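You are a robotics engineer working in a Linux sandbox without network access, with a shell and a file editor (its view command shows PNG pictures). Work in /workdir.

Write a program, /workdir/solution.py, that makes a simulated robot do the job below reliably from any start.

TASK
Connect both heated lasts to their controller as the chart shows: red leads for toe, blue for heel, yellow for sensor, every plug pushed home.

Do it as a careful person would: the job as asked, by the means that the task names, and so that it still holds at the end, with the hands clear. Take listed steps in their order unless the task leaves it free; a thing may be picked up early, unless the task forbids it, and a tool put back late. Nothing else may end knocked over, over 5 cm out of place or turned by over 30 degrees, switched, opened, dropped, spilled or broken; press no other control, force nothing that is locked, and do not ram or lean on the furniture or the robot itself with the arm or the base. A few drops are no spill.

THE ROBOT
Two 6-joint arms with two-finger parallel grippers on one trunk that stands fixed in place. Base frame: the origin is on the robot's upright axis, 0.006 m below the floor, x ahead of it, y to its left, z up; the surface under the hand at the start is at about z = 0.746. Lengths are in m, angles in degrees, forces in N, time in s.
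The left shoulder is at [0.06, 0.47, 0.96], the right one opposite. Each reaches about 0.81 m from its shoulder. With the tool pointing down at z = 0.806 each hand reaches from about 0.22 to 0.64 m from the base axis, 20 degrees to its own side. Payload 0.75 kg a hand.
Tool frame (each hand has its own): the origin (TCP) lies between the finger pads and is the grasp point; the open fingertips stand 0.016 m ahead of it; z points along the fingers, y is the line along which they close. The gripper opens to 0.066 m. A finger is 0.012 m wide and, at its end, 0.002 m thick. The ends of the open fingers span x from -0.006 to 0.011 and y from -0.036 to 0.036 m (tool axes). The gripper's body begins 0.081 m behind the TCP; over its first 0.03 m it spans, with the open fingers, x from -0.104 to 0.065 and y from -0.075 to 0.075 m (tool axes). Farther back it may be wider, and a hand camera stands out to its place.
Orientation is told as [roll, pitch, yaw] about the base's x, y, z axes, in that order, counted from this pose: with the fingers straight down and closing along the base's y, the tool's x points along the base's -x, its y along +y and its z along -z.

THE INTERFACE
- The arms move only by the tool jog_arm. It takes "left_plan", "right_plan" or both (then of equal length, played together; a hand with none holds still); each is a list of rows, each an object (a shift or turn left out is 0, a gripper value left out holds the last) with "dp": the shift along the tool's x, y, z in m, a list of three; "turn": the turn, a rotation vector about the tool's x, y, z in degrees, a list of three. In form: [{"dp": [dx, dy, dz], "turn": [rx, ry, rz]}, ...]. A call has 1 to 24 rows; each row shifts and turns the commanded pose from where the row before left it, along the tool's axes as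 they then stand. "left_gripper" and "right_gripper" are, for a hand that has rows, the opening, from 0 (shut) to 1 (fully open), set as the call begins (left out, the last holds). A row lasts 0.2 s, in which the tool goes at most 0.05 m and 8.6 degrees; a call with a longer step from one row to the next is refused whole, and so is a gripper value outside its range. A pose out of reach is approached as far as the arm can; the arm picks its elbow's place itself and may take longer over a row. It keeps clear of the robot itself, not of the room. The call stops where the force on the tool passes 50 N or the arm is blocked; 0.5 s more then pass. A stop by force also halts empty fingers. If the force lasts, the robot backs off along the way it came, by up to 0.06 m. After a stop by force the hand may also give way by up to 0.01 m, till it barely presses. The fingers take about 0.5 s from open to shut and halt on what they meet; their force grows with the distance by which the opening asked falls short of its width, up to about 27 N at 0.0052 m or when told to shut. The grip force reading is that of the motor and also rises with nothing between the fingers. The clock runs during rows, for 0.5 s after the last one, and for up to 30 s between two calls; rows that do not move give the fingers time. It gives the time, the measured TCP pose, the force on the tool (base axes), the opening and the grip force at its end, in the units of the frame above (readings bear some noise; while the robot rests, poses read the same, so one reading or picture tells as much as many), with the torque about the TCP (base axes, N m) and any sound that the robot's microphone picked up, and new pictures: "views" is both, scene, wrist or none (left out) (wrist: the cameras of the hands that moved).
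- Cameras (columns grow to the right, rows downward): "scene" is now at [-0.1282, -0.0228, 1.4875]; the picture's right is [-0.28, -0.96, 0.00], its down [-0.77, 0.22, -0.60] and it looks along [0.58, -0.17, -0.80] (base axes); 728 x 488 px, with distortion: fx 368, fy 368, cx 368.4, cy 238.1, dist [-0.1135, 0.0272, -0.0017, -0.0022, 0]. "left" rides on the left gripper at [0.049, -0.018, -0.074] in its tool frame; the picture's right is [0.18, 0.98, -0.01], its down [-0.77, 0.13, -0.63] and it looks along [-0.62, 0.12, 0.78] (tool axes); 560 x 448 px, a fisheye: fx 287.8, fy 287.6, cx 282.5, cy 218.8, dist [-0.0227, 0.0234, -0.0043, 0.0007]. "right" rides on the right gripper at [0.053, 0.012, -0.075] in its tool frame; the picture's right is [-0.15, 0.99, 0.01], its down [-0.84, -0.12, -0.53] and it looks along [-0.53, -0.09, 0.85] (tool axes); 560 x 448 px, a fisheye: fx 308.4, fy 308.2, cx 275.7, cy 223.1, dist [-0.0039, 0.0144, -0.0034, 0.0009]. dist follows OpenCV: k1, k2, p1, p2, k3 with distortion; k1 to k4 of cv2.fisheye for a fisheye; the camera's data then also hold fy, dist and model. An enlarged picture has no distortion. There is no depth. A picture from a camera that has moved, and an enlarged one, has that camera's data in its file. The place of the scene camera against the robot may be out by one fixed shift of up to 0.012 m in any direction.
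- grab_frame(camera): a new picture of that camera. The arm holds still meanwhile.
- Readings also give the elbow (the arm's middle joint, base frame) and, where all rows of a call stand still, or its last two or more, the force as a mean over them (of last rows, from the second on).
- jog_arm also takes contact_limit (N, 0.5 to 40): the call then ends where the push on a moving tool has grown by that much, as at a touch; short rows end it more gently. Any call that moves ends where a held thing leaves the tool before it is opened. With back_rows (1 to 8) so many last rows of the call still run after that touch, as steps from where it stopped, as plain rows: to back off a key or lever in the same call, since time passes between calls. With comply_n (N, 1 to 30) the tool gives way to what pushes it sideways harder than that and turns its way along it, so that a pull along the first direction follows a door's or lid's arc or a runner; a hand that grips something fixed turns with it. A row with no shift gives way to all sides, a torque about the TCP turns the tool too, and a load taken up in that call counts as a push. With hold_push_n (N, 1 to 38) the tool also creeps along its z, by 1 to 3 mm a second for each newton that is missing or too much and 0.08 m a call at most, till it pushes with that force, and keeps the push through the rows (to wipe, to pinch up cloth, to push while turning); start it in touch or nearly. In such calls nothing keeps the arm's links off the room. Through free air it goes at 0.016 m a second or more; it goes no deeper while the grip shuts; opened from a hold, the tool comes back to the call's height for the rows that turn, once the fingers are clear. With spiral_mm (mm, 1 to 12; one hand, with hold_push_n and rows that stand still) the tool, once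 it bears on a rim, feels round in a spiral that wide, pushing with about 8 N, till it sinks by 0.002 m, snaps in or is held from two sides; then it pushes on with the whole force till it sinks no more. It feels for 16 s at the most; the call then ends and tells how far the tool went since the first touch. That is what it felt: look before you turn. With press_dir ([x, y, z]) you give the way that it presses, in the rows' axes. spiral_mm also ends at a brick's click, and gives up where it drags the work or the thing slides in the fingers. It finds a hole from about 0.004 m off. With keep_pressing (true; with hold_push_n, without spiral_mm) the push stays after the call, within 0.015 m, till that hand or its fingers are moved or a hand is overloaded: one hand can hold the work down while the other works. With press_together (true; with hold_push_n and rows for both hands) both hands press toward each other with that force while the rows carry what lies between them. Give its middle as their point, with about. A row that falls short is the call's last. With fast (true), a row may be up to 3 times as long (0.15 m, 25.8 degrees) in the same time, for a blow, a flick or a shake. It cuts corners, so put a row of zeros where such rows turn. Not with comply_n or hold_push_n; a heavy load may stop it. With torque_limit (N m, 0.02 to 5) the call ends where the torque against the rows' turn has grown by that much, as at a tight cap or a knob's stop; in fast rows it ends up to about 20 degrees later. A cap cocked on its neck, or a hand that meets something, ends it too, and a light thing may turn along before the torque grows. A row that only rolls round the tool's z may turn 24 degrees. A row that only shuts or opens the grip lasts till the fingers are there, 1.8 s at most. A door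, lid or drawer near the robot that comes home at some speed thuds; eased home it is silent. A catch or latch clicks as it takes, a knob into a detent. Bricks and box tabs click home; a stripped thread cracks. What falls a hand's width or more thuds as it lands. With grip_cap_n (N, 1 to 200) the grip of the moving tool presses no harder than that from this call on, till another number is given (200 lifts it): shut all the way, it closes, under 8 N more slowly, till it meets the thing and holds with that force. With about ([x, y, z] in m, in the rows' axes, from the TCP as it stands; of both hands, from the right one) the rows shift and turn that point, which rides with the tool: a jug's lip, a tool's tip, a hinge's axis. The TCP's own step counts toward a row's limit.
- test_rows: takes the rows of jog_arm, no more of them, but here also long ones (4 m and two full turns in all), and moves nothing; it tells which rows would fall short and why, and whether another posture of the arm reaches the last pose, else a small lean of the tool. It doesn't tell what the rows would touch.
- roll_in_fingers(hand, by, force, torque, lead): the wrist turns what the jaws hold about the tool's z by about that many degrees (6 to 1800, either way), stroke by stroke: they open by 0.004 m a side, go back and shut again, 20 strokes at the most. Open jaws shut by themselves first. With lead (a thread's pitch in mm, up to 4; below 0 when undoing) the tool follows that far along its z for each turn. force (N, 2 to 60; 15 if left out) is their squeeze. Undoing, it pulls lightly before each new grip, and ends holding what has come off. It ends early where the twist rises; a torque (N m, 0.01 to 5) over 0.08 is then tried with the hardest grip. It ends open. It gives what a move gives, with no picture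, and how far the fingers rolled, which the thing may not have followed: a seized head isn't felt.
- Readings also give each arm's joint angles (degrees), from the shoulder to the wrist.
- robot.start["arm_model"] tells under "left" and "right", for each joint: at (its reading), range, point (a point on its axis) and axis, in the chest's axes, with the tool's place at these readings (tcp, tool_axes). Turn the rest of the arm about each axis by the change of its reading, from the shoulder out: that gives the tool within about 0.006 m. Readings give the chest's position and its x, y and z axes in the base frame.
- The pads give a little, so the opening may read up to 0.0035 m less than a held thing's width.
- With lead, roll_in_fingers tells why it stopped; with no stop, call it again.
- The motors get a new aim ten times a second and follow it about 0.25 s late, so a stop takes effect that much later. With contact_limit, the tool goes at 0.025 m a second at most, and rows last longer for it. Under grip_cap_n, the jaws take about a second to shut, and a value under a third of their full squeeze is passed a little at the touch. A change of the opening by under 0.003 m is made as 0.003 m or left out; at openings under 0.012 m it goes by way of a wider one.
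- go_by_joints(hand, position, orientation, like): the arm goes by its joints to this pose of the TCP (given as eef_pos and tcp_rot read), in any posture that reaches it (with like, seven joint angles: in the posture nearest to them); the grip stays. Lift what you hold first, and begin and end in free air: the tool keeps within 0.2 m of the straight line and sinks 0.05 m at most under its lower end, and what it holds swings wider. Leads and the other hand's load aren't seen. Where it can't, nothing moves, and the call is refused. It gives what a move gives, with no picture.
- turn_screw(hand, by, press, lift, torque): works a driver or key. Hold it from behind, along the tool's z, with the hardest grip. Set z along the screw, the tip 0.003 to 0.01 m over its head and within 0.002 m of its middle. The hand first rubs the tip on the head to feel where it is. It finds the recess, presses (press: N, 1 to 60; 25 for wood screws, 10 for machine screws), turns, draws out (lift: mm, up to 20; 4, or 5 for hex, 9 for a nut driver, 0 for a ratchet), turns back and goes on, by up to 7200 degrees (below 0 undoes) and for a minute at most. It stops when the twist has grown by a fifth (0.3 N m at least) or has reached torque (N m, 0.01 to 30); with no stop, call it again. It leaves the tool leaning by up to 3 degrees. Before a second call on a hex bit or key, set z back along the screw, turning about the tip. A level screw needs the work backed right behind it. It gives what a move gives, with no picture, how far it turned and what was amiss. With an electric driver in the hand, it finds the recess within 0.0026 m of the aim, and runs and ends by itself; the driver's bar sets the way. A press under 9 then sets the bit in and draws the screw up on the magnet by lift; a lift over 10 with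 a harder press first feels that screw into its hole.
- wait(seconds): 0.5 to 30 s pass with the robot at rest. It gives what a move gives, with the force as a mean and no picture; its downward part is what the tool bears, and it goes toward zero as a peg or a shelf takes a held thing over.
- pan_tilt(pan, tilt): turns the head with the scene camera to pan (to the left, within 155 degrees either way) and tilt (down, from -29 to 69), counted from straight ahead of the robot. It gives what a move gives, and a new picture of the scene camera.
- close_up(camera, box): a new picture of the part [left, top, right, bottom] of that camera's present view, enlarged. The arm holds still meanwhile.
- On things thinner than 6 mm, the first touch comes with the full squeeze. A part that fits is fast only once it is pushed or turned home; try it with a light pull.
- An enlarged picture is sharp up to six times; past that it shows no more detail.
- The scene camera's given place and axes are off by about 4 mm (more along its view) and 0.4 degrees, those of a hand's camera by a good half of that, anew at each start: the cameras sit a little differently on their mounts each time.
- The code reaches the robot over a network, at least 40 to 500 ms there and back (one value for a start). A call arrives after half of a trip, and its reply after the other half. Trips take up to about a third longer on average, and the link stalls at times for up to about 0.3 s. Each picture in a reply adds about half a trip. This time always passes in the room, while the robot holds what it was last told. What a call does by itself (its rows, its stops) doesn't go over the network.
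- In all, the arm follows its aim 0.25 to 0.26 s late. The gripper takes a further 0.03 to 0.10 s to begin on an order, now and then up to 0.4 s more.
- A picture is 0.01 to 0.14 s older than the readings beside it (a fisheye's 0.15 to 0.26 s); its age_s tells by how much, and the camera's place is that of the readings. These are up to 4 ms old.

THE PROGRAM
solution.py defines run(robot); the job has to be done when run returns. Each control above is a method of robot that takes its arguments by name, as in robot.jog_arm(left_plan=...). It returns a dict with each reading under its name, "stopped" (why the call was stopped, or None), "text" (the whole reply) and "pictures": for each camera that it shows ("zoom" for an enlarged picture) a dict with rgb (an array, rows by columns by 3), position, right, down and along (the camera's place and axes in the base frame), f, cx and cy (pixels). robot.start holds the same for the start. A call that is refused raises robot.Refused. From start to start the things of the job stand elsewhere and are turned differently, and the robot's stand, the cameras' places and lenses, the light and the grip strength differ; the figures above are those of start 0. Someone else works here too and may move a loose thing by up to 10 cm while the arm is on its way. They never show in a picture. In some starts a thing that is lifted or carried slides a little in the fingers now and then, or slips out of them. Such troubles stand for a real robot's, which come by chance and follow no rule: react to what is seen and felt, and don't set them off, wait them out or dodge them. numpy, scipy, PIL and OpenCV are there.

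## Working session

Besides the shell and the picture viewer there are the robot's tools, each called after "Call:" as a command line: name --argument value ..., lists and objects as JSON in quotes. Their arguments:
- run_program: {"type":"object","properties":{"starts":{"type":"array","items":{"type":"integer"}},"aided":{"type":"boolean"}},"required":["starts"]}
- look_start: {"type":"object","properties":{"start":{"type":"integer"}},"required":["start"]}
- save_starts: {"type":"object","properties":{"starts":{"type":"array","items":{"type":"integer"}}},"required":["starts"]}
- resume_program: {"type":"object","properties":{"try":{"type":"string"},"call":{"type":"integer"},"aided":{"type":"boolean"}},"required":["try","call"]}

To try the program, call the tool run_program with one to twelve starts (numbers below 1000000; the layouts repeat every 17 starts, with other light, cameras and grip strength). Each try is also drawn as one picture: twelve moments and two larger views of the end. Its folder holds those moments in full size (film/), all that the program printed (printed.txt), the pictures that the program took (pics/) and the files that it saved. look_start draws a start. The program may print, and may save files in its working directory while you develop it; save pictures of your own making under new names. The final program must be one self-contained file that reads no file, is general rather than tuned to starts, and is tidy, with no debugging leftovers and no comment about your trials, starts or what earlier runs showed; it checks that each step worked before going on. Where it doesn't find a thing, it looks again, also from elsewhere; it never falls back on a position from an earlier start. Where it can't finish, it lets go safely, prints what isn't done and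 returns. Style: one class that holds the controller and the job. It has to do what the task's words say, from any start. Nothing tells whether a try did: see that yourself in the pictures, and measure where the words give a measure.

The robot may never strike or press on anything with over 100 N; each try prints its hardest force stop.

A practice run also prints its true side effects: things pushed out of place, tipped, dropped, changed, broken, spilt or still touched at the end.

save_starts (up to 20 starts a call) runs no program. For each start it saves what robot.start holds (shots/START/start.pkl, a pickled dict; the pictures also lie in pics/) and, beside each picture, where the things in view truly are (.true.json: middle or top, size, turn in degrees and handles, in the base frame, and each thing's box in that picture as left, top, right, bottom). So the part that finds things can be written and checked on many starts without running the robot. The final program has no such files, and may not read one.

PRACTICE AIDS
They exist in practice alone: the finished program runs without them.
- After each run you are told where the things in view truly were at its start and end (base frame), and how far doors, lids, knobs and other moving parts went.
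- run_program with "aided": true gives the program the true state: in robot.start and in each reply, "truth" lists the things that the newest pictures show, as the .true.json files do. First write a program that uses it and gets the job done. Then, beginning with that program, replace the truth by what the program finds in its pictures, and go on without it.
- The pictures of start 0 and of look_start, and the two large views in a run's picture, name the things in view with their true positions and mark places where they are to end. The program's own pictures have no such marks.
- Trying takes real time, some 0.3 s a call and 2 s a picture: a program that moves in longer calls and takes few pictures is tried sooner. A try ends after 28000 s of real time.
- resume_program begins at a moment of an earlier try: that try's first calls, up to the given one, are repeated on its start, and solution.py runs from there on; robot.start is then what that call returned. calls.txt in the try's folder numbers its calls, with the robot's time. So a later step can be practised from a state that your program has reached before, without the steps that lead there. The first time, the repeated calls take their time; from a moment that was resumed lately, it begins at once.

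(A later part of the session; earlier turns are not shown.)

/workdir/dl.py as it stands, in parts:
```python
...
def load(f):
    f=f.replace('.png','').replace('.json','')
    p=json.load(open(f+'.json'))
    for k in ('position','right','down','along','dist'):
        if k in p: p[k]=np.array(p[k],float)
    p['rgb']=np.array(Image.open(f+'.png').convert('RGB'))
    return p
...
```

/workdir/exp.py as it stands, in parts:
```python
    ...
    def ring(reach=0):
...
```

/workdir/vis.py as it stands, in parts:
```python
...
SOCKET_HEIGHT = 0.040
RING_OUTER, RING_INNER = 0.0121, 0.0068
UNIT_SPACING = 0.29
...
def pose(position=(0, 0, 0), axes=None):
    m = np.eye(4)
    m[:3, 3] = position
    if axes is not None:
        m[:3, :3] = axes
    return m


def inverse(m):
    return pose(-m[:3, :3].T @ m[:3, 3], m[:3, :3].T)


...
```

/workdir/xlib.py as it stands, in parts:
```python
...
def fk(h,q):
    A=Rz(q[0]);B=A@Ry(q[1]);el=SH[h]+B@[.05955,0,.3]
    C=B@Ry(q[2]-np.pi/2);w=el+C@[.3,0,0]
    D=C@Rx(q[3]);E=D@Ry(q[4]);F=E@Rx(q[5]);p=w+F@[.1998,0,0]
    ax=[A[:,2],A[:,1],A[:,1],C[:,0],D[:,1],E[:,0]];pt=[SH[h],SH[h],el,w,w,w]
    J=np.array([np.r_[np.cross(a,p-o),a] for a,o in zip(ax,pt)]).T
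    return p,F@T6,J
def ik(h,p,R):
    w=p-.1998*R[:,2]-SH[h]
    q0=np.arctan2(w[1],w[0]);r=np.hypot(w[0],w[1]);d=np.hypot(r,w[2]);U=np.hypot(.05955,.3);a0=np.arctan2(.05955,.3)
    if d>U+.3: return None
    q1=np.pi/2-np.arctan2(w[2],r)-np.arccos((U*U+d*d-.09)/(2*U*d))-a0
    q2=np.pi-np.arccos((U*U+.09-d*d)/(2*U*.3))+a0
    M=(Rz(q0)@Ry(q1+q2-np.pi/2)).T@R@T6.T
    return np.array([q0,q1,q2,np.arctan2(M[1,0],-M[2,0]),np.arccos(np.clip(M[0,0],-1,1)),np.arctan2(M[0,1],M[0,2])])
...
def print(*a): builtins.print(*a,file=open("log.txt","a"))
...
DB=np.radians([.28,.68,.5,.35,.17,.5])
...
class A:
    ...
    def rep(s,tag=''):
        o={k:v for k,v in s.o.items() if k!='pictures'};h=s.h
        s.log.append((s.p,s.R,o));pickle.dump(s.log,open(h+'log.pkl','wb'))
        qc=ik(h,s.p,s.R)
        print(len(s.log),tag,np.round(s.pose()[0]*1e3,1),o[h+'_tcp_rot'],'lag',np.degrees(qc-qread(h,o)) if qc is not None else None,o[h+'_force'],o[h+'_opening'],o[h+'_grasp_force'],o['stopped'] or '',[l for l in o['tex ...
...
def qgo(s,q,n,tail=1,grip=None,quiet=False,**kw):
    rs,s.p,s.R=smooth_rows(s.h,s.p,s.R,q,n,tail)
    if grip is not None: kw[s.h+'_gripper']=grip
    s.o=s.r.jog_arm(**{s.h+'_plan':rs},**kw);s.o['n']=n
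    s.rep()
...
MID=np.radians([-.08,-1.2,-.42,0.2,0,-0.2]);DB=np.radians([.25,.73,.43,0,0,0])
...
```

```bash
cd /workdir && cat kin.py xlib.py exp.py dv.py dl.py mont.py
```

```text
import numpy as np
from scipy.spatial.transform import Rotation as Rot
R0=np.diag([-1.,1,-1])
def ori(r,p,y): return Rot.from_euler('xyz',[r,p,y],degrees=True).as_matrix()@R0
def Rx(a): c,s=np.cos(a),np.sin(a); return np.array([[1,0,0],[0,c,-s],[0,s,c]])
def Ry(a): c,s=np.cos(a),np.sin(a); return np.array([[c,0,s],[0,1,0],[-s,0,c]])
def Rz(a): c,s=np.cos(a),np.sin(a); return np.array([[c,-s,0],[s,c,0],[0,0,1]])
T6=np.array([[0,0,1.],[0,1,0],[-1,0,0]])
SH={'left':np.array([.06,.47,.96]),'right':np.array([.06,-.47,.96])}
def fk(h,q):
    A=Rz(q[0]);B=A@Ry(q[1]);el=SH[h]+B@[.05955,0,.3]
    C=B@Ry(q[2]-np.pi/2);w=el+C@[.3,0,0]
    D=C@Rx(q[3]);E=D@Ry(q[4]);F=E@Rx(q[5]);p=w+F@[.1998,0,0]
    ax=[A[:,2],A[:,1],A[:,1],C[:,0],D[:,1],E[:,0]];pt=[SH[h],SH[h],el,w,w,w]
    J=np.array([np.r_[np.cross(a,p-o),a] for a,o in zip(ax,pt)]).T
    return p,F@T6,J
def ik(h,p,R):
    w=p-.1998*R[:,2]-SH[h]
    q0=np.arctan2(w[1],w[0]);r=np.hypot(w[0],w[1]);d=np.hypot(r,w[2]);U=np.hypot(.05955,.3);a0=np.arctan2(.05955,.3)
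    if d>U+.3: return None
    q1=np.pi/2-np.arctan2(w[2],r)-np.arccos((U*U+d*d-.09)/(2*U*d))-a0
    q2=np.pi-np.arccos((U*U+.09-d*d)/(2*U*.3))+a0
    M=(Rz(q0)@Ry(q1+q2-np.pi/2)).T@R@T6.T
    return np.array([q0,q1,q2,np.arctan2(M[1,0],-M[2,0]),np.arccos(np.clip(M[0,0],-1,1)),np.arctan2(M[0,1],M[0,2])])
def qread(h,o):
    a=np.radians(np.array(o[h+'_joint angles'])[[0,1,3,4,5,6]])
    return a*([-1,1,1,-1,1,-1] if h=='left' else 1)
import numpy as np
from scipy.spatial.transform import Rotation as Rot
R0=np.diag([-1.,1,-1])
def ori(r,p,y): return Rot.from_euler('xyz',[r,p,y],degrees=True).as_matrix()@R0
def Rx(a): c,s=np.cos(a),np.sin(a); return np.array([[1,0,0],[0,c,-s],[0,s,c]])
def Ry(a): c,s=np.cos(a),np.sin(a); return np.array([[c,0,s],[0,1,0],[-s,0,c]])
def Rz(a): c,s=np.cos(a),np.sin(a); return np.array([[c,-s,0],[s,c,0],[0,0,1]])
T6=np.array([[0,0,1.],[0,1,0],[-1,0,0]])
SH={'left':np.array([.06,.47,.96]),'right':np.array([.06,-.47,.96])}
def fk(h,q):
    A=Rz(q[0]);B=A@Ry(q[1]);el=SH[h]+B@[.05955,0,.3]
    C=B@Ry(q[2]-np.pi/2);w=el+C@[.3,0,0]
    D=C@Rx(q[3]);E=D@Ry(q[4]);F=E@Rx(q[5]);p=w+F@[.1998,0,0]
    ax=[A[:,2],A[:,1],A[:,1],C[:,0],D[:,1],E[:,0]];pt=[SH[h],SH[h],el,w,w,w]
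    J=np.array([np.r_[np.cross(a,p-o),a] for a,o in zip(ax,pt)]).T
    return p,F@T6,J
def ik(h,p,R):
    w=p-.1998*R[:,2]-SH[h]
    q0=np.arctan2(w[1],w[0]);r=np.hypot(w[0],w[1]);d=np.hypot(r,w[2]);U=np.hypot(.05955,.3);a0=np.arctan2(.05955,.3)
    if d>U+.3: return None
    q1=np.pi/2-np.arctan2(w[2],r)-np.arccos((U*U+d*d-.09)/(2*U*d))-a0
    q2=np.pi-np.arccos((U*U+.09-d*d)/(2*U*.3))+a0
    M=(Rz(q0)@Ry(q1+q2-np.pi/2)).T@R@T6.T
    return np.array([q0,q1,q2,np.arctan2(M[1,0],-M[2,0]),np.arccos(np.clip(M[0,0],-1,1)),np.arctan2(M[0,1],M[0,2])])
def qread(h,o):
    a=np.radians(np.array(o[h+'_joint angles'])[[0,1,3,4,5,6]])
    return a*([-1,1,1,-1,1,-1] if h=='left' else 1)
import pickle,builtins
def print(*a): builtins.print(*a,file=open("log.txt","a"))
np.set_printoptions(precision=2,suppress=True,linewidth=200)
DB=np.radians([.28,.68,.5,.35,.17,.5])
def rows(p0,Ra,p1,Rb,n=None,step=0.03,ang=6):
    rv=Rot.from_matrix(Ra.T@Rb).as_rotvec()
    if n is None: n=int(max(1,np.ceil(np.linalg.norm(p1-p0)/step),np.ceil(np.degrees(np.linalg.norm(rv))/ang)))
    out=[];R=Ra
    for i in range(n):
        out.append(dict(dp=(R.T@(p1-p0)/n).tolist(),turn=np.degrees(rv/n).tolist()))
        R=R@Rot.from_rotvec(rv/n).as_matrix()
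    return out
class A:
    def __init__(s,robot,h):
        s.r=robot;s.h=h;s.o=robot.start;s.p,s.R=s.pose();s.log=[]
    def pose(s): return np.array(s.o[s.h+'_eef_pos']),ori(*s.o[s.h+'_tcp_rot'])
    def rep(s,tag=''):
        o={k:v for k,v in s.o.items() if k!='pictures'};h=s.h
        s.log.append((s.p,s.R,o));pickle.dump(s.log,open(h+'log.pkl','wb'))
        qc=ik(h,s.p,s.R)
        print(len(s.log),tag,np.round(s.pose()[0]*1e3,1),o[h+'_tcp_rot'],'lag',np.degrees(qc-qread(h,o)) if qc is not None else None,o[h+'_force'],o[h+'_opening'],o[h+'_grasp_force'],o['stopped'] or '',[l for l in o['text'].split('\n') if not l.startswith(('left','right','chest','head','clock','truth'))])
    def joints(s,p,R):
        s.o=s.r.go_by_joints(hand=s.h,position=list(map(float,p)),orientation=Rot.from_matrix(R@R0).as_euler('xyz',degrees=True).tolist())
        s.p,s.R=np.array(p,float),R;s.rep('gbj')
    def go(s,p,R=None,n=None,grip=None,step=0.03,tag='',**kw):
        R=s.R if R is None else R
        rs=rows(s.p,s.R,np.array(p),R,n,step)
        if grip is not None: kw[s.h+'_gripper']=grip
        while rs:
            s.o=s.r.jog_arm(**{s.h+'_plan':rs[:24]},**kw); rs=rs[24:]
        s.p,s.R=np.array(p,float),R;s.rep(tag)
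    def fine(s,p,R,**kw):
        qt=ik(s.h,np.array(p),R);q=ik(s.h,*s.pose())
        pc,Rc,_=fk(s.h,qt+DB*np.clip((qt-q)/np.radians(.05),-1,1))
        s.go(pc,Rc,**kw);print('    err',(s.pose()[0]-p)*1e3)
def smooth_rows(h,p0,Ra,q1,n,tail=1):
    q0=ik(h,p0,Ra);out=[];p,R=p0,Ra
    for i in range(1,n+1):
        t=i/n;t=t*t*(3-2*t)
        p1,R1,_=fk(h,q0+(q1-q0)*t)
        out.append(dict(dp=(R.T@(p1-p)).tolist(),turn=Rot.from_matrix(R.T@R1).as_rotvec(degrees=True).tolist()));p,R=p1,R1
    return out+[dict(dp=[0,0,0])]*tail,p,R
def qgo(s,q,n,tail=1,grip=None,quiet=False,**kw):
    rs,s.p,s.R=smooth_rows(s.h,s.p,s.R,q,n,tail)
    if grip is not None: kw[s.h+'_gripper']=grip
    s.o=s.r.jog_arm(**{s.h+'_plan':rs},**kw);s.o['n']=n
    s.rep()
A.qgo=qgo
def survey(robot,a,b):
    a.joints([0.3,0.5,1.06],ori(0,0,0));b.joints([0.3,-0.5,1.06],ori(0,0,0))
    p=robot.pan_tilt(pan=-4,tilt=50)['pictures']['scene']
    f,cx,cy=p['f'],p['cx'],p['cy'];cs=[];ss=[]
    for u in (-0.32,0.32):
        p=robot.close_up(camera='scene',box=[int(cx+f*(u-0.36)),int(cy+f*(-0.16)),int(cx+f*(u+0.36)),int(cy+f*0.32)])['pictures']['zoom']
        C=camera_pose(p)
        for k,uv in ring_marks(p): cs.append(k);ss.append(C[:3,:3]@rays(p,uv)[0])
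    P,sc,w=fit_panel(C[:3,3],np.array(cs),np.array(ss),0.782)
    pickle.dump((P,sc),open('panel.pkl','wb'))
    return P,sc
MID=np.radians([-.08,-1.2,-.42,0.2,0,-0.2]);DB=np.radians([.25,.73,.43,0,0,0])
def aim(s,T,n=4,**kw):
    qt=ik(s.h,T[:3,3],T[:3,:3]);q=ik(s.h,*s.pose())
    s.qgo(qt+MID+DB*np.clip((qt-q)/np.radians(.04),-1,1),n,**kw);print('    err',(s.pose()[0]-T[:3,3])*1e3)
A.aim=aim
A.T=lambda s:pose(*s.pose())
def zoom(s,pt,half):
    p=s.r.start['pictures'][s.h];u,v=project(p,apply(inverse(s.M),pt))
    return s.r.close_up(camera=s.h,box=[int(u-half),int(v-half),int(u+half),int(v+half)])['pictures']['zoom']
A.zoom=zoom
from PIL import Image
NN=[0]
def save(im): NN[0]+=1;Image.fromarray(im).save('d%02d.png'%NN[0])
def run(robot):
    a=A(robot,'left');b=A(robot,'right')
    a.M=inverse(a.T())@camera_pose(robot.start['pictures']['left'])
    P,sc=survey(robot,a,b);row=socket_row(sc)
    T=robot.start['truth']
    lead=T[3];pl=T[5];c=np.array(pl['centre']);col='blue'
    e=min(lead['corners'],key=lambda k:np.linalg.norm(k-c));ax=c-e
    W=pose(c,Rz(np.arctan2(ax[1],ax[0])))
    R=ori(0,-35,0);G=pose([-0.006,0,0.0095],R)
    H=W@pose([-0.008,0,0.03])@G
    a.joints(H[:3,3]+[0,0,0.05],H[:3,:3])
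    a.aim(H,6,grip=0.55)
    def look(pred,reach,sigma):
        p=a.zoom(pred[:3,3],90)
        X=inverse(a.M)@pred
        X=seek_plug(p,col,X,sc,reach);X,sh=fit_plug(p,col,X,sc,sigma);save(draw_plug(p,X,sc,col))
        X=a.M@X;d=untwist(G@X);print('plug',sh,d[:3]*1e3,np.degrees(d[3:]),(a.T()@X)[:3,3]*1e3);return X,p
    sg=[.01,.01,.01,.06,.06,.1]
    X,p=look(inverse(a.T())@W,0.035,sg);W=a.T()@X
    a.aim(W@pose([-0.002,0,0.01])@G)
    X,p=look(inverse(a.T())@W,0.01,sg);W=a.T()@X
    for dz in (0.001,):
        a.aim(W@pose([0,0,dz])@G)
        X,p=look(inverse(a.T())@W,0.01,sg)
    a.go(a.p,grip=0,n=4)
    X,p=look(inverse(a.T())@W,0.01,sg)
    a.aim(pose([0,0,0.03])@a.T(),6)
    X,p=look(X,0.01,sg)
    tip=pose([(BODY[0]+PIN[col])*sc,0,0])

    def ring(reach=0):
        nonlocal X,P
        X,p=look(X,0.005,sg)
        C=inverse(P)@a.T()@a.M
        hid=np.zeros(p['rgb'].shape[:2],np.float32)
        for _,pix in plug_outlines(p,inverse(a.M)@X,sc): cv2.fillConvexPoly(hid,pix.astype(np.int32),1)
        hid=cv2.dilate(hid,np.ones((11,11)))
        if reach: C=seek_rings(p,C,row,sc,reach,hid)
        C,sh=fit_rings(p,C,row,sc,[0,row[4],0],[.015,.01,.01,.03,.03,.03] if reach else [.0005,.003,.003,.003,.003,.003],(0.005,0.004,0.003,0.002),hid)
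        save(draw_rings(p,C,row,sc,draw_plug(p,inverse(a.M)@X,sc,col)))
        P=a.T()@a.M@inverse(C)
        d=untwist(C@inverse(a.M)@X@tip);print('tip',(d[:3]-[0,row[4],0])*1e3,np.degrees(d[3:]),sh[4],P[:3,3]*1e3)
    for gap in (0.035,0.035,0.015,0.004,0.002,0.0,-0.002):
        a.aim(P@pose([-gap,row[4],0])@inverse(X@tip),10 if gap>0.03 else 4)
        ring(0.025 if gap>0.03 else 0)
    K=np.array([100,265,227,78,37,10.4])
    T1=P@pose([0.009,row[4],0])@inverse(X@tip);qt=ik('left',T1[:3,3],T1[:3,:3]);q=ik('left',*a.pose());J=fk('left',qt)[2]
    for F in (0,3,6,9,12,15,18,22,26):
        f=P[:3,0]*F;w=np.r_[f,np.cross((T1@X)[:3,3]-T1[:3,3],f)]
        print('F',F)
        a.qgo(qt+MID+DB*np.sign(qt-q)+J.T@w/K,3)
        print('   tau',-J.T@np.r_[a.o['left_force'],a.o['left_wrist_torque']])
        ring()
def draw_plug(p,plug,sc,colour,im=None):
    im=p['rgb'].copy() if im is None else im
    for pts,pix in plug_outlines(p,plug,sc):
        m,_=spread(pts,pix,60)
        for x in project(p,apply(plug,m)):
            if abs(x).max()<3000: cv2.circle(im,tuple(np.round(x).astype(int).tolist()),0,(0,255,0),-1)
    x=np.clip(project(p,apply(plug,[(BODY[0]+PIN[colour])*sc,0,0])),-3000,3000)
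    cv2.drawMarker(im,tuple(np.round(x).astype(int).tolist()),(255,255,255),cv2.MARKER_CROSS,7)
    return im
def draw_rings(p,C,row,sc,im=None):
    im=p['rgb'].copy() if im is None else im
    for u in row:
        for r in (RING_OUTER,RING_INNER,0.0002):
            for x in project(p,apply(inverse(C),circle(40)*r*sc+[0,u,0])):
                if abs(x).max()<3000: cv2.circle(im,tuple(np.round(x).astype(int).tolist()),0,(255,0,255),-1)
    return im
import json,pickle,glob,numpy as np,cv2
from PIL import Image
from scipy.spatial.transform import Rotation as Rot
np.set_printoptions(precision=4,suppress=True,linewidth=200)
def load(f):
    f=f.replace('.png','').replace('.json','')
    p=json.load(open(f+'.json'))
    for k in ('position','right','down','along','dist'):
        if k in p: p[k]=np.array(p[k],float)
    p['rgb']=np.array(Image.open(f+'.png').convert('RGB'))
    return p
def rays(p,uv):
    uv=np.array(uv,float).reshape(-1,1,2)
    K=np.array([[p['f'],0,p['cx']],[0,p.get('fy',p['f']),p['cy']],[0,0,1]])
    if p.get('model')=='fisheye': n=cv2.fisheye.undistortPoints(uv,K,p['dist'])
    else: n=cv2.undistortPoints(uv,K,p.get('dist',np.zeros(5)))
    n=n.reshape(-1,2)
    return n[:,:1]*p['right']+n[:,1:]*p['down']+p['along']
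def onplane(p,uv,n,d):
    r=rays(p,uv); n=np.array(n,float)
    return p['position']+r*((d-p['position']@n)/(r@n))[:,None]
def tablez(s):
    T=[t for t in json.load(open(f'shots/{s}/pics/000_scene.true.json'))['things'] if 'plug' in t['name']]
    return np.median([t['foot_top_z'][0] for t in T])
import sys
from PIL import Image, ImageDraw
def mont(fs,out,cols=2,scale=1.0,label=True):
    ims=[Image.open(f).convert('RGB') if isinstance(f,str) else Image.fromarray(f) for f in fs]
    ims=[i.resize((int(i.width*scale),int(i.height*scale)),Image.LANCZOS) for i in ims]
    w=max(i.width for i in ims);h=max(i.height for i in ims)
    W=Image.new('RGB',(w*cols,h*((len(ims)+cols-1)//cols)))
    for k,i in enumerate(ims):
        if label and isinstance(fs[k],str): ImageDraw.Draw(i).text((3,3),fs[k].split('/')[-1],fill=(0,255,0))
        W.paste(i,((k%cols)*w,(k//cols)*h))
    W.save(out)
if __name__=='__main__':
    mont(sys.argv[4:],sys.argv[1],int(sys.argv[2]),float(sys.argv[3]))
```

View /workdir/start0/pics/000_scene.png

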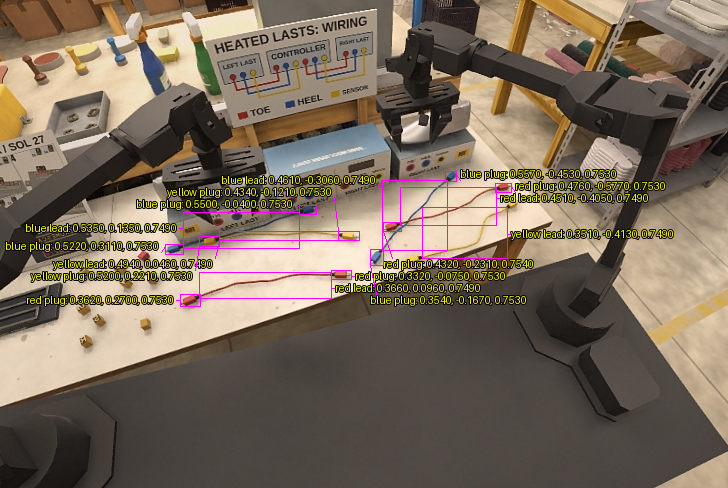

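```bash
cd /workdir && ls runs runs/008_start25 runs/008_start25/pics | head -120; cut -c1-260 runs/008_start25/log.txt | tail -60; cat runs/008_start25/calls.txt | cut -c1-150 | head -60
```

```text
runs:
002_start0
003_start1
003_start10
003_start11
003_start12
003_start2
003_start3
003_start4
003_start5
003_start6
003_start7
003_start8
003_start9
004_start25
005_start25
006_start12
006_start25
006_start9
007_start25
008_start25

runs/008_start25:
calls.txt
d01.png
d02.png
d03.png
d04.png
d05.png
d06.png
d07.png
d08.png
d09.png
d10.png
d11.png
d12.png
d13.png
d14.png
d15.png
d16.png
d17.png
d18.png
d19.png
d20.png
d21.png
d22.png
d23.png
d24.png
d25.png
d26.png
d27.png
d28.png
d29.png
d30.png
d31.png
d32.png
d33.png
d34.png
d35.png
d36.png
d37.png
film
film.png
leftlog.pkl
log.txt
panel.pkl
pics
printed.txt
rightlog.pkl
solution.py

runs/008_start25/pics:
000_left.json
000_left.png
000_right.json
000_right.png
000_scene.json
000_scene.png
003_scene.json
003_scene.png
004_zoom.json
004_zoom.png
005_zoom.json
005_zoom.png
008_zoom.json
008_zoom.png
011_zoom.json
011_zoom.png
013_zoom.json
013_zoom.png
015_zoom.json
015_zoom.png
018_zoom.json
018_zoom.png
020_zoom.json
020_zoom.png
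023_zoom.json
023_zoom.png
025_zoom.json
025_zoom.png
027_zoom.json
027_zoom.png
030_zoom.json
030_zoom.png
032_zoom.json
032_zoom.png
034_zoom.json
034_zoom.png
037_zoom.json
037_zoom.png
039_zoom.json
039_zoom.png
041_zoom.json
041_zoom.png
044_zoom.json
044_zoom.png
046_zoom.json
046_zoom.png
048_zoom.json
048_zoom.png
    err [-1.27 -0.51 -0.87]
plug 0.7792207792207793 [ 0.29 -0.02  0.58] [ 1.03 -0.27  0.55] [477.95  79.88 782.47]
tip [-5.64 -0.08 -0.1 ] [0.88 0.05 0.7 ] 0.390625 [507.24   8.72 783.59]
12  [473.4  80.5 789.4] [-0.9, -36.7, 0.0] lag [ 0.34 -2.13 -0.08  0.05 -0.19  0.07] [7.4, -10.8, -5.8] 0.0138 33.2  []
    err [-1.63  0.01 -2.  ]
plug 0.7792207792207793 [-0.03  0.    0.72] [ 0.89 -0.33  0.69] [479.62  80.34 780.8 ]
tip [-4.02  0.14 -1.32] [ 0.15 -0.01  0.16] 0.453125 [507.25   8.72 783.1 ]
13  [475.9  80.2 790.3] [-1.3, -36.5, 0.1] lag [ 0.27 -0.37 -1.06  0.52  0.15 -0.28] [-7.5, 8.3, 3.0] 0.0138 32.8  []
    err [-1.48 -0.27 -0.56]
plug 0.7922077922077922 [0.47 0.06 0.47] [-0.44 -0.36  0.71] [482.61  80.02 781.44]
tip [-1.16 -0.27 -0.69] [-1.5   0.17  0.06] 0.359375 [507.38   8.77 782.94]
14  [478.2  80.8 790. ] [0.5, -36.5, -0.7] lag [-0.36 -0.55 -0.89  0.47 -0.03 -0.16] [-7.0, 10.7, 2.3] 0.0138 33.0  []
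    err [-0.81  0.53 -1.01]
plug 0.7662337662337663 [ 0.97 -0.04  0.28] [ 1.69 -0.72  0.25] [485.41  80.77 780.97]
tip [ 1.78  0.52 -1.2 ] [ 2.08 -0.2  -0.17] 0.453125 [507.21   8.62 783.03]
F 0
15  [480.8  76.6 789.4] [-2.1, -36.1, 0.6] lag [ 0.71 -2.11 -0.87  0.32 -0.02 -0.05] [0.4, -5.4, -5.3] 0.0138 33.2  []
   tau [ 2.07 -2.35 -0.24  0.31  0.84 -0.04]
plug 0.7402597402597403 [1.36 0.06 0.06] [ 2.25 -0.55  0.49] [488.34  76.3  780.1 ]
tip [ 4.68 -3.71 -1.58] [ 0.54  0.37 -0.11] 0.4375 [507.23   8.41 782.2 ]
F 3
16  [480.8  76.4 789.5] [-2.1, -36.1, 0.6] lag [ 1.38 -2.19 -1.04  0.65 -0.07 -0.25] [-3.4, -2.5, -6.0] 0.0138 32.5  []
   tau [ 2.45 -3.47 -1.99  0.81  0.44 -0.03]
plug 0.6973684210526315 [ 0.76 -0.14  0.32] [-0.1  -0.5   0.01] [487.73  75.91 780.46]
tip [ 4.03 -4.26 -1.27] [-1.82  0.42 -0.56] 0.40625 [507.28   8.38 782.26]
F 6
17  [480.8  76.2 789.5] [-2.4, -35.9, 1.0] lag [ 2.05 -2.28 -1.02  1.39 -0.11 -0.26] [-3.1, -4.6, -6.1] 0.0138 32.8  []
   tau [ 3.17 -3.36 -1.53  0.84  0.74 -0.04]
plug 0.7142857142857143 [ 1.16 -0.02  0.17] [ 1.83 -0.58  0.34] [488.11  75.82 780.29]
tip [ 4.43 -3.81 -1.26] [-0.09  0.53 -0.01] 0.4375 [507.25   8.07 782.05]
F 9
18  [480.7  76.4 789.7] [-2.4, -35.9, 1.0] lag [ 2.72 -2.36 -1.19  1.62 -0.16 -0.36] [-7.3, -2.7, -5.1] 0.0138 32.9  []
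   tau [ 4.11 -3.43 -2.56  1.22  0.51 -0.05]
plug 0.7532467532467533 [ 1.06 -0.02  0.2 ] [ 2.12 -0.57  0.35] [487.9   76.01 780.52]
tip [ 4.27 -3.83 -1.14] [0.23 0.54 0.  ] 0.40625 [507.19   8.29 782.2 ]
F 12
19  [480.7  76.3 789.6] [-2.4, -35.9, 0.9] lag [ 3.39 -2.55 -1.37  1.85 -0.2  -0.36] [-9.0, -3.1, -8.3] 0.0138 33.5  []
   tau [ 4.92 -5.26 -3.72  1.57  0.57 -0.01]
plug 0.8181818181818182 [ 0.82 -0.24  0.34] [-0.89 -0.7  -0.44] [487.66  75.69 780.56]
tip [ 4.12 -4.38 -0.95] [-2.76  0.41 -0.85] 0.40625 [507.1    8.16 782.16]
F 15
20  [480.7  76.  789.5] [-2.5, -35.9, 1.1] lag [ 4.06 -2.63 -1.44  2.08 -0.25 -0.27] [-7.5, -7.2, -7.6] 0.0138 32.7  []
   tau [ 5.86 -4.4  -2.32  1.54  1.12  0.06]
plug 0.7402597402597403 [1.28 0.05 0.1 ] [ 1.55 -0.56  0.53] [488.13  75.67 780.22]
tip [ 4.72 -3.71 -1.27] [-0.34  0.56  0.25] 0.421875 [506.95   7.92 782.09]
F 18
21  [480.7  75.5 789.5] [-2.8, -35.9, 1.4] lag [ 4.73 -2.72 -1.62  2.32 -0.2  -0.05] [-10.4, -9.0, -6.5] 0.0138 32.8  []
   tau [ 7.82 -3.95 -2.22  1.78  1.46 -0.01]
plug 0.7662337662337663 [ 0.82 -0.04  0.3 ] [ 1.79 -0.37  0.35] [487.66  75.07 780.42]
tip [ 4.04 -4.01 -1.04] [-0.38  0.74  0.2 ] 0.390625 [507.18   7.6  781.96]
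F 22
22  [480.8  75.4 789.4] [-2.4, -35.9, 0.8] lag [ 5.62 -2.83 -1.75  2.62 -0.36 -0.46] [-19.3, -0.8, -7.8] 0.0138 32.9  []
   tau [ 8.04 -6.36 -6.37  2.41  0.04 -0.1 ]
plug 0.7402597402597403 [1.28 0.   0.09] [ 2.26 -0.6   0.4 ] [488.23  75.01 780.12]
tip [ 4.74 -3.9  -1.22] [ 0.44  0.51 -0.13] 0.40625 [507.03   7.29 781.95]
F 26
23  [480.8  74.9 789.3] [-2.9, -35.8, 1.6] lag [ 6.51 -3.05 -1.98  3.03 -0.32  0.05] [-16.4, -7.7, -8.7] 0.0138 32.6  []
   tau [ 9.63 -6.03 -4.57  2.63  1.2   0.03]
plug 0.7922077922077922 [ 1.02 -0.14  0.23] [-0.52 -0.6  -0.12] [487.96  74.37 780.15]
tip [ 4.43 -4.29 -1.02] [-2.74  0.59 -0.1 ] 0.375 [507.07   7.05 781.76]
1 1.9 s go_by_joints
2 3.8 s go_by_joints
3 5.0 s pan_tilt
4 5.1 s close_up
5 5.3 s close_up
6 7.5 s go_by_joints
7 9.5 s jog_arm
8 9.6 s close_up
9 11.4 s jog_arm
10 11.5 s close_up
11 13.5 s jog_arm
12 13.6 s close_up
13 15.4 s jog_arm
14 15.5 s close_up
15 17.7 s jog_arm
16 17.8 s close_up
17 20.9 s jog_arm
18 20.9 s close_up
19 24.1 s jog_arm
20 24.2 s close_up
21 26.2 s jog_arm
22 26.3 s close_up
23 28.3 s jog_arm
24 28.4 s close_up
25 30.4 s jog_arm
26 30.5 s close_up
27 32.5 s jog_arm
28 32.6 s close_up
29 34.6 s jog_arm
30 34.6 s close_up
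31 36.5 s jog_arm
32 36.5 s close_up
33 38.3 s jog_arm
34 38.4 s close_up
35 40.2 s jog_arm
36 40.3 s close_up
37 42.1 s jog_arm
38 42.1 s close_up
39 44.0 s jog_arm
40 44.0 s close_up
41 45.8 s jog_arm
42 45.9 s close_up
43 47.7 s jog_arm
44 47.8 s close_up
45 49.6 s jog_arm
46 49.6 s close_up
47 51.4 s jog_arm
48 51.5 s close_up
```

```bash
cd /workdir && sed -i 's/RING_OUTER, RING_INNER = 0.0121, 0.0068/RING_OUTER, RING_INNER = 0.0124, 0.0065/' vis.py && cat >> xlib.py <<'EOF'
def play(s,qs,grip=None,tail=1,**kw):
    rs=[];p,R=s.p,s.R
    for q in qs:
        p1,R1,_=fk(s.h,q);rs.append(dict(dp=(R.T@(p1-p)).tolist(),turn=Rot.from_matrix(R.T@R1).as_rotvec(degrees=True).tolist()));p,R=p1,R1
    if grip is not None: kw[s.h+'_gripper']=grip
    s.o=s.r.jog_arm(**{s.h+'_plan':rs+[dict(dp=[0,0,0])]*tail},**kw);s.p,s.R=p,R;s.rep()
def wound(s,T,n=3,extra=0,**kw):
    qt=ik(s.h,T[:3,3],T[:3,:3]);q=ik(s.h,*s.pose());off=MID+DB*np.clip((qt-q)/np.radians(.04),-1,1)
    sm=lambda t:t*t*(3-2*t)
    s.play([q+off]+[q+off+(qt-q+extra)*sm(i/n) for i in range(1,n+1)],**kw);print('    err',(s.pose()[0]-T[:3,3])*1e3,np.degrees(qt-q),np.degrees(ik(s.h,*s.pose())-qt))
A.play=play;A.wound=wound
EOF
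python - <<'EOF'
s=open('/workdir/exp.py').read()
s=s[:s.index("    for gap in (0.035")]+'''    for gap in (0.035,0.03,0.015,0.008,0.004,0.001):
        a.wound(P@pose([-gap,row[4],0])@inverse(X@tip),10 if gap>0.03 else 4)
        ring(0.025 if gap>=0.03 else 0)
    K=np.array([80,265,227,60,37,10.4])
    for gap in (-0.002,-0.005):
        a.wound(P@pose([-gap,row[4],0])@inverse(X@tip),3)
        ring()
    T1=P@pose([0.009,row[4],0])@inverse(X@tip);qt=ik('left',T1[:3,3],T1[:3,:3]);q=ik('left',*a.pose());J=fk('left',qt)[2]
    for F in (0,3,6,9,12,15,18,22,26):
        f=P[:3,0]*F;w=np.r_[f,np.cross((T1@X)[:3,3]-T1[:3,3],f)]
        print('F',F)
        a.qgo(qt+MID+DB*np.sign(qt-q)+J.T@w/K,3)
        ring()
'''
open('/workdir/exp.py','w').write(s)
EOF
cat vis.py dv.py xlib.py exp.py > solution.py
```

```text
(no output)
```

Call:
run_program --starts '[25]' --aided true

```text
start 25: the program ran to its end; ended at 53 s after 50 calls; force stops 0; side effects: wj left heel lead b is still touched; picture: runs/009_start25/film.png
truly, at the start (base frame, m): red lead middle [0.289, 0.281, 0.736]; red plug middle [0.292, 0.452, 0.74], turned -110.0 degrees; red plug middle [0.291, 0.111, 0.74], turned -79.0 degrees; blue lead middle [0.348, 0.193, 0.738]; blue plug middle [0.357, 0.354, 0.74], turned -127.0 degrees; blue plug middle [0.433, 0.048, 0.74], turned 94.0 degrees; yellow lead middle [0.349, 0.268, 0.736]; yellow plug middle [0.398, 0.438, 0.74], turned -37.0 degrees; yellow plug middle [0.33, 0.093, 0.74], turned -105.0 degrees; red lead middle [0.308, -0.179, 0.736]; red plug middle [0.255, -0.034, 0.74], turned -11.0 degrees; red plug middle [0.253, -0.326, 0.74], turned -169.0 degrees; blue lead middle [0.438, -0.223, 0.736]; blue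 plug middle [0.427, -0.05, 0.74], turned -70.0 degrees; blue plug middle [0.46, -0.398, 0.74], turned -165.0 degrees; yellow lead middle [0.38, -0.281, 0.736]
truly, at the end (base frame, m): red lead middle [0.289, 0.281, 0.736]; red plug middle [0.292, 0.452, 0.74], turned -110.0 degrees; red plug middle [0.291, 0.111, 0.74], turned -79.0 degrees; blue lead middle [0.37, 0.179, 0.751]; blue plug middle [0.348, 0.338, 0.74], turned -114.0 degrees; blue plug middle [0.487, 0.075, 0.777], turned 88.0 degrees; yellow lead middle [0.353, 0.266, 0.736]; yellow plug middle [0.398, 0.438, 0.74], turned -71.0 degrees; yellow plug middle [0.329, 0.09, 0.74], turned -109.0 degrees; red lead middle [0.308, -0.179, 0.736]; red plug middle [0.255, -0.034, 0.74], turned -11.0 degrees; red plug middle [0.253, -0.326, 0.74], turned -169.0 degrees; blue lead middle [0.438, -0.223, 0.736]; blue plug middle [0.427, -0.05, 0.74], turned -70.0 degrees; blue plug middle [0.46, -0.398, 0.74], turned -165.0 degrees; yellow lead middle [0.38, -0.281, 0.736]
```

```bash
cd /workdir && cut -c1-230 runs/009_start25/log.txt | grep -v '^plug' | tail -52; ls runs/009_start25 | tr '\n' ' '
```

```text
    err [-0.3  0.8 -1. ]
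8  [442.3  81.6 786.2] [-0.1, -34.3, -0.3] lag [-0.35 -0.38 -1.26  0.58  0.51 -0.74] [-4.6, 7.2, 2.8] 0.0138 32.8  []
    err [-1.24  0.39 -1.16] [ -4.52   2.18  -6.05  16.18  21.53 -50.2 ] [ 0.06 -0.11  0.34 -0.33 -0.43  0.46]
tip [-33.78   1.07  -6.79] [0.68 1.9  0.04] 0.796875 [506.58   8.66 784.16]
9  [444.6  81.4 790.6] [-0.8, -35.8, 0.1] lag [-0.42 -2.01 -0.02  0.82  0.07 -0.75] [7.3, -10.5, -5.9] 0.0138 32.7  []
    err [-1.02  0.74 -1.44] [-0.13 -0.56  0.64  3.18 -0.51 -2.98] [ 0.03  0.05  0.06 -0.55  0.01  0.42]
tip [-30.78   0.38  -1.75] [-1.04  1.06  0.12] 0.703125 [505.69   8.79 784.64]
10  [458.   81.1 790.9] [0.0, -36.6, -0.1] lag [ 0.22 -0.37 -1.26  0.4   0.26  0.41] [-6.1, 8.7, 3.2] 0.0138 33.4  []
    err [-2.15  0.31 -1.41] [ 1.01  1.53 -3.04  0.22  1.18  2.04] [-0.09 -0.1   0.42 -0.11 -0.25 -0.66]
tip [-17.54   0.74  -1.26] [0.25 0.25 0.51] 0.53125 [505.8    8.56 784.52]
11  [466.2  81.  790.7] [0.0, -36.6, -0.1] lag [ 0.26 -0.75 -0.63  0.75 -0.55 -0.29] [-8.4, 9.0, 2.7] 0.0138 33.4  []
    err [-1.26  0.4  -1.65] [ 0.93  0.52 -1.29 -0.34 -0.56  1.66] [-0.15  0.25 -0.24 -0.37  0.58 -0.11]
tip [-9.3   0.66 -1.2 ] [0.21 0.16 0.72] 0.484375 [505.92   8.76 783.97]
12  [470.2  81.4 790.8] [0.0, -36.5, -0.6] lag [ 0.19 -0.49 -0.92  0.58 -0.18 -0.42] [-7.6, 8.3, 2.1] 0.0138 32.9  []
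    err [-1.23  0.68 -1.19] [ 0.58  0.11 -0.46 -0.1  -0.7   1.18] [-0.07  0.07  0.02 -0.33  0.28  0.09]
tip [-5.5   1.21 -0.89] [ 1.36 -0.07  0.4 ] 0.40625 [505.93   8.44 783.82]
13  [473.3  81.7 789.9] [-1.4, -36.4, -0.1] lag [ 0.24 -2.06 -0.17 -0.05 -0.11  0.19] [5.3, -8.1, -6.3] 0.0138 33.3  []
    err [-1.37  1.11 -1.97] [ 0.72 -0.17  0.08 -0.3  -1.71  0.42] [-0.1   0.08  0.31  0.35  0.05 -0.5 ]
tip [-2.17  0.44 -1.3 ] [-1.38  0.08 -0.43] 0.4375 [505.81   8.85 783.06]
14  [476.9  81.6 789.8] [0.1, -36.4, 0.0] lag [-0.32 -0.51 -1.    0.3  -0.01  0.25] [-6.7, 9.4, 1.9] 0.0138 32.6  []
    err [-0.5   0.82 -1.5 ] [-0.06  0.91 -2.18 -1.    2.25  1.76] [-0.01  0.11  0.09  0.06  0.05 -0.66]
tip [ 1.33  1.24 -1.63] [-0.81  0.15  0.44] 0.359375 [505.88   8.63 783.16]
15  [479.1  79.8 789.9] [1.0, -36.3, -0.8] lag [ 0.28 -0.53 -0.9   0.51  0.04 -0.17] [-7.3, 9.2, 3.6] 0.0138 32.4  []
    err [-1.38 -0.63 -1.58] [ 0.1   0.47 -1.29 -0.45  0.89  1.63] [-0.11  0.14 -0.04 -0.3   0.02 -0.07]
tip [ 4.2   0.25 -1.93] [3.26 0.11 0.64] 0.40625 [505.73   8.15 783.23]
F 0
16  [481.1  81.4 788.2] [-2.4, -36.0, 0.8] lag [ 0.39 -2.3  -0.02  0.56 -0.57 -0.28] [5.6, -9.2, -7.6] 0.0138 33.1  []
tip [ 5.75  0.54 -1.44] [-0.38 -2.08  0.32] 0.40625 [506.06   8.8  782.11]
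F 3
17  [482.2  81.2 788.2] [-2.9, -36.0, 0.7] lag [ 1.02 -2.18 -0.49  0.66  0.3  -0.18] [2.0, -6.1, -8.6] 0.0138 33.6  []
tip [ 6.47  0.65 -1.31] [-0.4  -2.24  0.12] 0.390625 [506.39   8.33 782.06]
F 6
18  [482.2  81.2 788.3] [-2.7, -36.0, 0.3] lag [ 1.85 -2.27 -0.67  0.95  0.16 -0.58] [0.5, -7.5, -7.6] 0.0138 33.3  []
tip [ 6.25  0.21 -1.15] [-2.59 -2.17 -0.84] 0.359375 [506.64   8.23 781.95]
F 9
19  [482.8  81.2 788.3] [-3.0, -36.1, 0.7] lag [ 2.58 -2.46 -0.75  1.14  0.33 -0.19] [-1.2, -6.3, -7.9] 0.0138 33.5  []
tip [ 6.59  0.33 -0.82] [-2.98 -2.25 -0.49] 0.34375 [507.04   8.3  781.6 ]
F 12
20  [482.8  81.  788.3] [-3.0, -36.1, 0.7] lag [ 3.41 -2.54 -0.92  1.43  0.19 -0.19] [-4.1, -6.8, -8.9] 0.0138 32.9  []
tip [ 6.13  0.76 -0.64] [-0.66 -2.15  0.19] 0.3125 [507.34   8.05 781.5 ]
F 15
21  [482.9  80.8 788.3] [-2.8, -36.2, 0.3] lag [ 4.24 -2.63 -1.    1.72  0.16 -0.58] [-6.3, -8.3, -9.2] 0.0138 32.8  []
tip [ 5.9   0.32 -0.72] [-3.03 -1.61 -0.88] 0.3125 [507.46   7.68 781.36]
F 18
22  [485.   80.9 788.6] [-3.3, -36.2, 0.6] lag [ 4.87 -2.71 -1.18  2.01  0.63 -0.6 ] [-8.2, -8.1, -12.2] 0.0138 32.7  []
tip [ 8.09  0.74 -0.74] [-0.59 -1.55 -0.13] 0.296875 [507.71   7.82 781.44]
F 22
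23  [485.5  80.9 788.7] [-3.2, -36.3, 0.4] lag [ 5.87 -2.93 -1.32  2.3   0.68 -0.68] [-10.5, -7.8, -11.0] 0.0138 32.6  []
tip [ 3.11 -2.09 12.19] [ -3.55 -13.25  -2.25] 0.09375 [507.73   9.24 778.97]
F 26
24  [487.9  81.3 789.4] [-3.1, -36.7, -0.1] lag [ 6.79 -3.02 -1.53  1.89  0.96 -0.8 ] [-11.2, -11.2, -12.4] 0.0138 33.2  []
tip [ 9.67 -1.44 11.18] [  2.76 -12.89  -1.71] 0.078125 [507.24   9.4  778.68]
calls.txt d01.png d02.png d03.png d04.png d05.png d06.png d07.png d08.png d09.png d10.png d11.png d12.png d13.png d14.png d15.png d16.png d17.png d18.png d19.png d20.png d21.png d22.png d23.png d24.png d25.png d26.png d27.png d28.png d29.png d30.png d31.png d32.png d33.png d34.png d35.png d36.png d37.png d38.png d39.png film film.png leftlog.pkl log.txt panel.pkl pics printed.txt rightlog.pkl solution.py 
```

```bash
cd /workdir && python mont.py v/m.png 3 0.7 runs/009_start25/d{15,17,19,21,23,27,35,37,39}.png; ls runs/009_start25/film; python - <<'EOF'
import pickle
L=pickle.load(open('/workdir/runs/009_start25/leftlog.pkl','rb'))
print(L[-1][2]['text'][:1500]); print([k for k in L[-1][2]])
EOF
```

```text
00_0s.png
01_5s.png
02_11s.png
03_18s.png
04_23s.png
05_30s.png
06_30s.png
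07_36s.png
08_42s.png
09_48s.png
10_53s.png
11_53s.png
clock: 53.2
left_eef_pos: [0.4879, 0.0813, 0.7894]
left_tcp_rot: [-3.1, -36.7, -0.1]
left_force: [-11.2, -11.2, -12.4]
left_wrist_torque: [0.1, 0.44, -0.18]
left_opening: 0.0138
left_grasp_force: 33.2
left_joint angles: [50.7, 44.1, 0.0, 83.9, -48.9, 34.5, 86.6]
left_elbow: [0.2191, 0.2751, 1.134]
right_eef_pos: [0.3003, -0.4994, 1.0557]
right_tcp_rot: [0.1, 1.2, 0.0]
right_force: [7.2, -0.1, 3.7]
right_wrist_torque: [-0.04, 0.11, -0.14]
right_opening: 0.066
right_grasp_force: 0.0
right_joint angles: [-6.9, -21.3, 0.0, 112.4, 0.0, 90.1, -6.9]
right_elbow: [0.0071, -0.4641, 1.261]
left joints allow a turn about the tool's z of: [260.0, -80.0]
chest position: [0.0001, -0.0001, 0.96]
chest axes: [[1.0, 0.0, 0.0], [0.0, 1.0, 0.0002], [0.0, -0.0002, 1.0]]
head pan, tilt: [-3.9, 50.0]
['stopped', 'text', 'clock', 'left_eef_pos', 'left_tcp_rot', 'left_force', 'left_wrist_torque', 'left_opening', 'left_grasp_force', 'left_joint angles', 'left_elbow', 'right_eef_pos', 'right_tcp_rot', 'right_force', 'right_wrist_torque', 'right_opening', 'right_grasp_force', 'right_joint angles', 'right_elbow', "left joints allow a turn about the tool's z of", 'chest position', 'chest axes', 'head pan, tilt', 'truth', 'n']
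```

View /workdir/v/m.png

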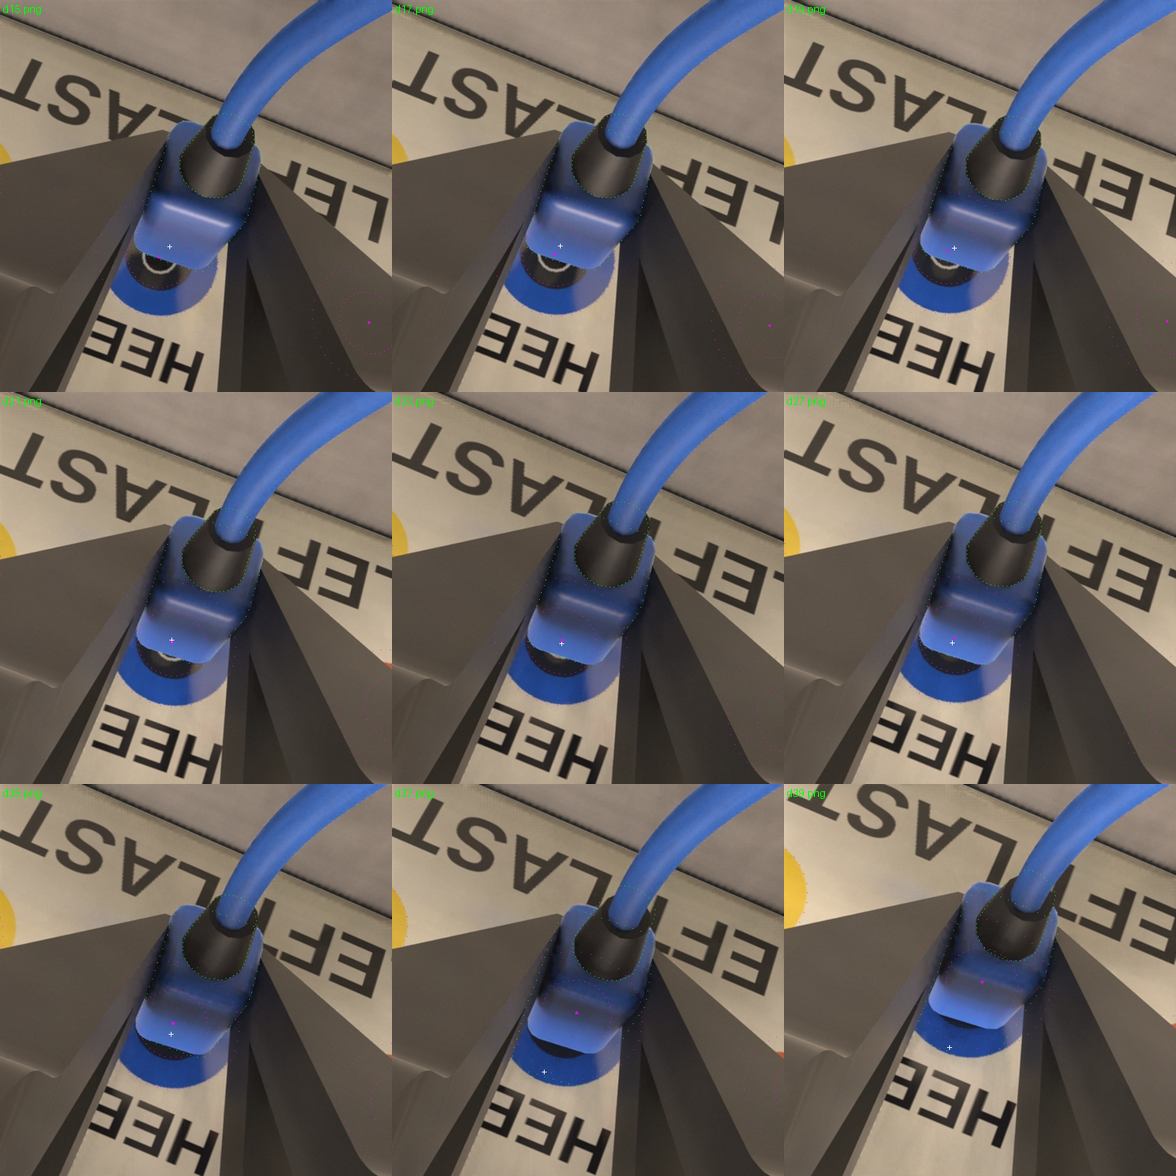

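```bash
cd /workdir && python - <<'EOF'
import pickle
L=pickle.load(open('/workdir/runs/009_start25/leftlog.pkl','rb'))
for i,l in enumerate(L[5:],6):
    T=[t for t in l[2].get('truth',[]) if t['name']=='blue plug']
    print(i,[(t['centre'],t.get('size')) for t in T if abs(t['centre'][1]-0.06)<0.05])
print(T[0])
EOF
cat runs/009_start25/calls.txt | tr '\n' ';'; python mont.py v/m.png 1 1 runs/009_start25/film/11_53s.png; python -c "
from PIL import Image
print(Image.open('/workdir/runs/009_start25/film.png').size)"
```

```text
6 [([0.434, 0.048, 0.74], [0.015, 0.015, 0.047])]
7 [([0.435, 0.049, 0.77], [0.015, 0.015, 0.047])]
8 [([0.44, 0.075, 0.772], [0.015, 0.015, 0.047])]
9 [([0.442, 0.074, 0.777], [0.015, 0.015, 0.047])]
10 [([0.456, 0.074, 0.777], [0.015, 0.015, 0.047])]
11 [([0.464, 0.074, 0.777], [0.015, 0.015, 0.047])]
12 [([0.468, 0.075, 0.777], [0.015, 0.015, 0.047])]
13 [([0.472, 0.074, 0.777], [0.015, 0.015, 0.047])]
14 [([0.475, 0.075, 0.777], [0.015, 0.015, 0.047])]
15 [([0.478, 0.073, 0.777], [0.015, 0.015, 0.047])]
16 [([0.48, 0.074, 0.776], [0.015, 0.015, 0.047])]
17 [([0.481, 0.074, 0.776], [0.015, 0.015, 0.047])]
18 [([0.481, 0.074, 0.776], [0.015, 0.015, 0.047])]
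19 [([0.481, 0.074, 0.777], [0.015, 0.015, 0.047])]
20 [([0.481, 0.074, 0.777], [0.015, 0.015, 0.047])]
21 [([0.482, 0.075, 0.777], [0.015, 0.015, 0.047])]
22 [([0.484, 0.075, 0.777], [0.015, 0.015, 0.047])]
23 [([0.484, 0.075, 0.777], [0.015, 0.015, 0.047])]
24 [([0.487, 0.075, 0.777], [0.015, 0.015, 0.047])]
{'name': 'blue plug', 'centre': [0.348, 0.338, 0.74], 'size': [0.015, 0.015, 0.047], 'yaw': -114.0, 'tilt': 89, 'foot_top_z': [0.732, 0.748]}
1 1.9 s go_by_joints;2 3.8 s go_by_joints;3 5.0 s pan_tilt;4 5.1 s close_up;5 5.3 s close_up;6 7.5 s go_by_joints;7 9.5 s jog_arm;8 9.6 s close_up;9 11.4 s jog_arm;10 11.5 s close_up;11 13.3 s jog_arm;12 13.4 s close_up;13 15.2 s jog_arm;14 15.3 s close_up;15 17.5 s jog_arm;16 17.6 s close_up;17 20.8 s jog_arm;18 20.9 s close_up;19 23.1 s jog_arm;20 23.2 s close_up;21 25.4 s jog_arm;22 25.5 s close_up;23 27.7 s jog_arm;24 27.7 s close_up;25 29.9 s jog_arm;26 30.0 s close_up;27 32.2 s jog_arm;28 32.3 s close_up;29 34.3 s jog_arm;30 34.4 s close_up;31 36.4 s jog_arm;32 36.4 s close_up;33 38.2 s jog_arm;34 38.3 s close_up;35 40.1 s jog_arm;36 40.2 s close_up;37 42.0 s jog_arm;38 42.0 s close_up;39 43.8 s jog_arm;40 43.9 s close_up;41 45.7 s jog_arm;42 45.8 s close_up;43 47.6 s jog_arm;44 47.7 s close_up;45 49.5 s jog_arm;46 49.5 s close_up;47 51.3 s jog_arm;48 51.4 s close_up;49 53.2 s jog_arm;50 53.3 s close_up;(1280, 1000)
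```

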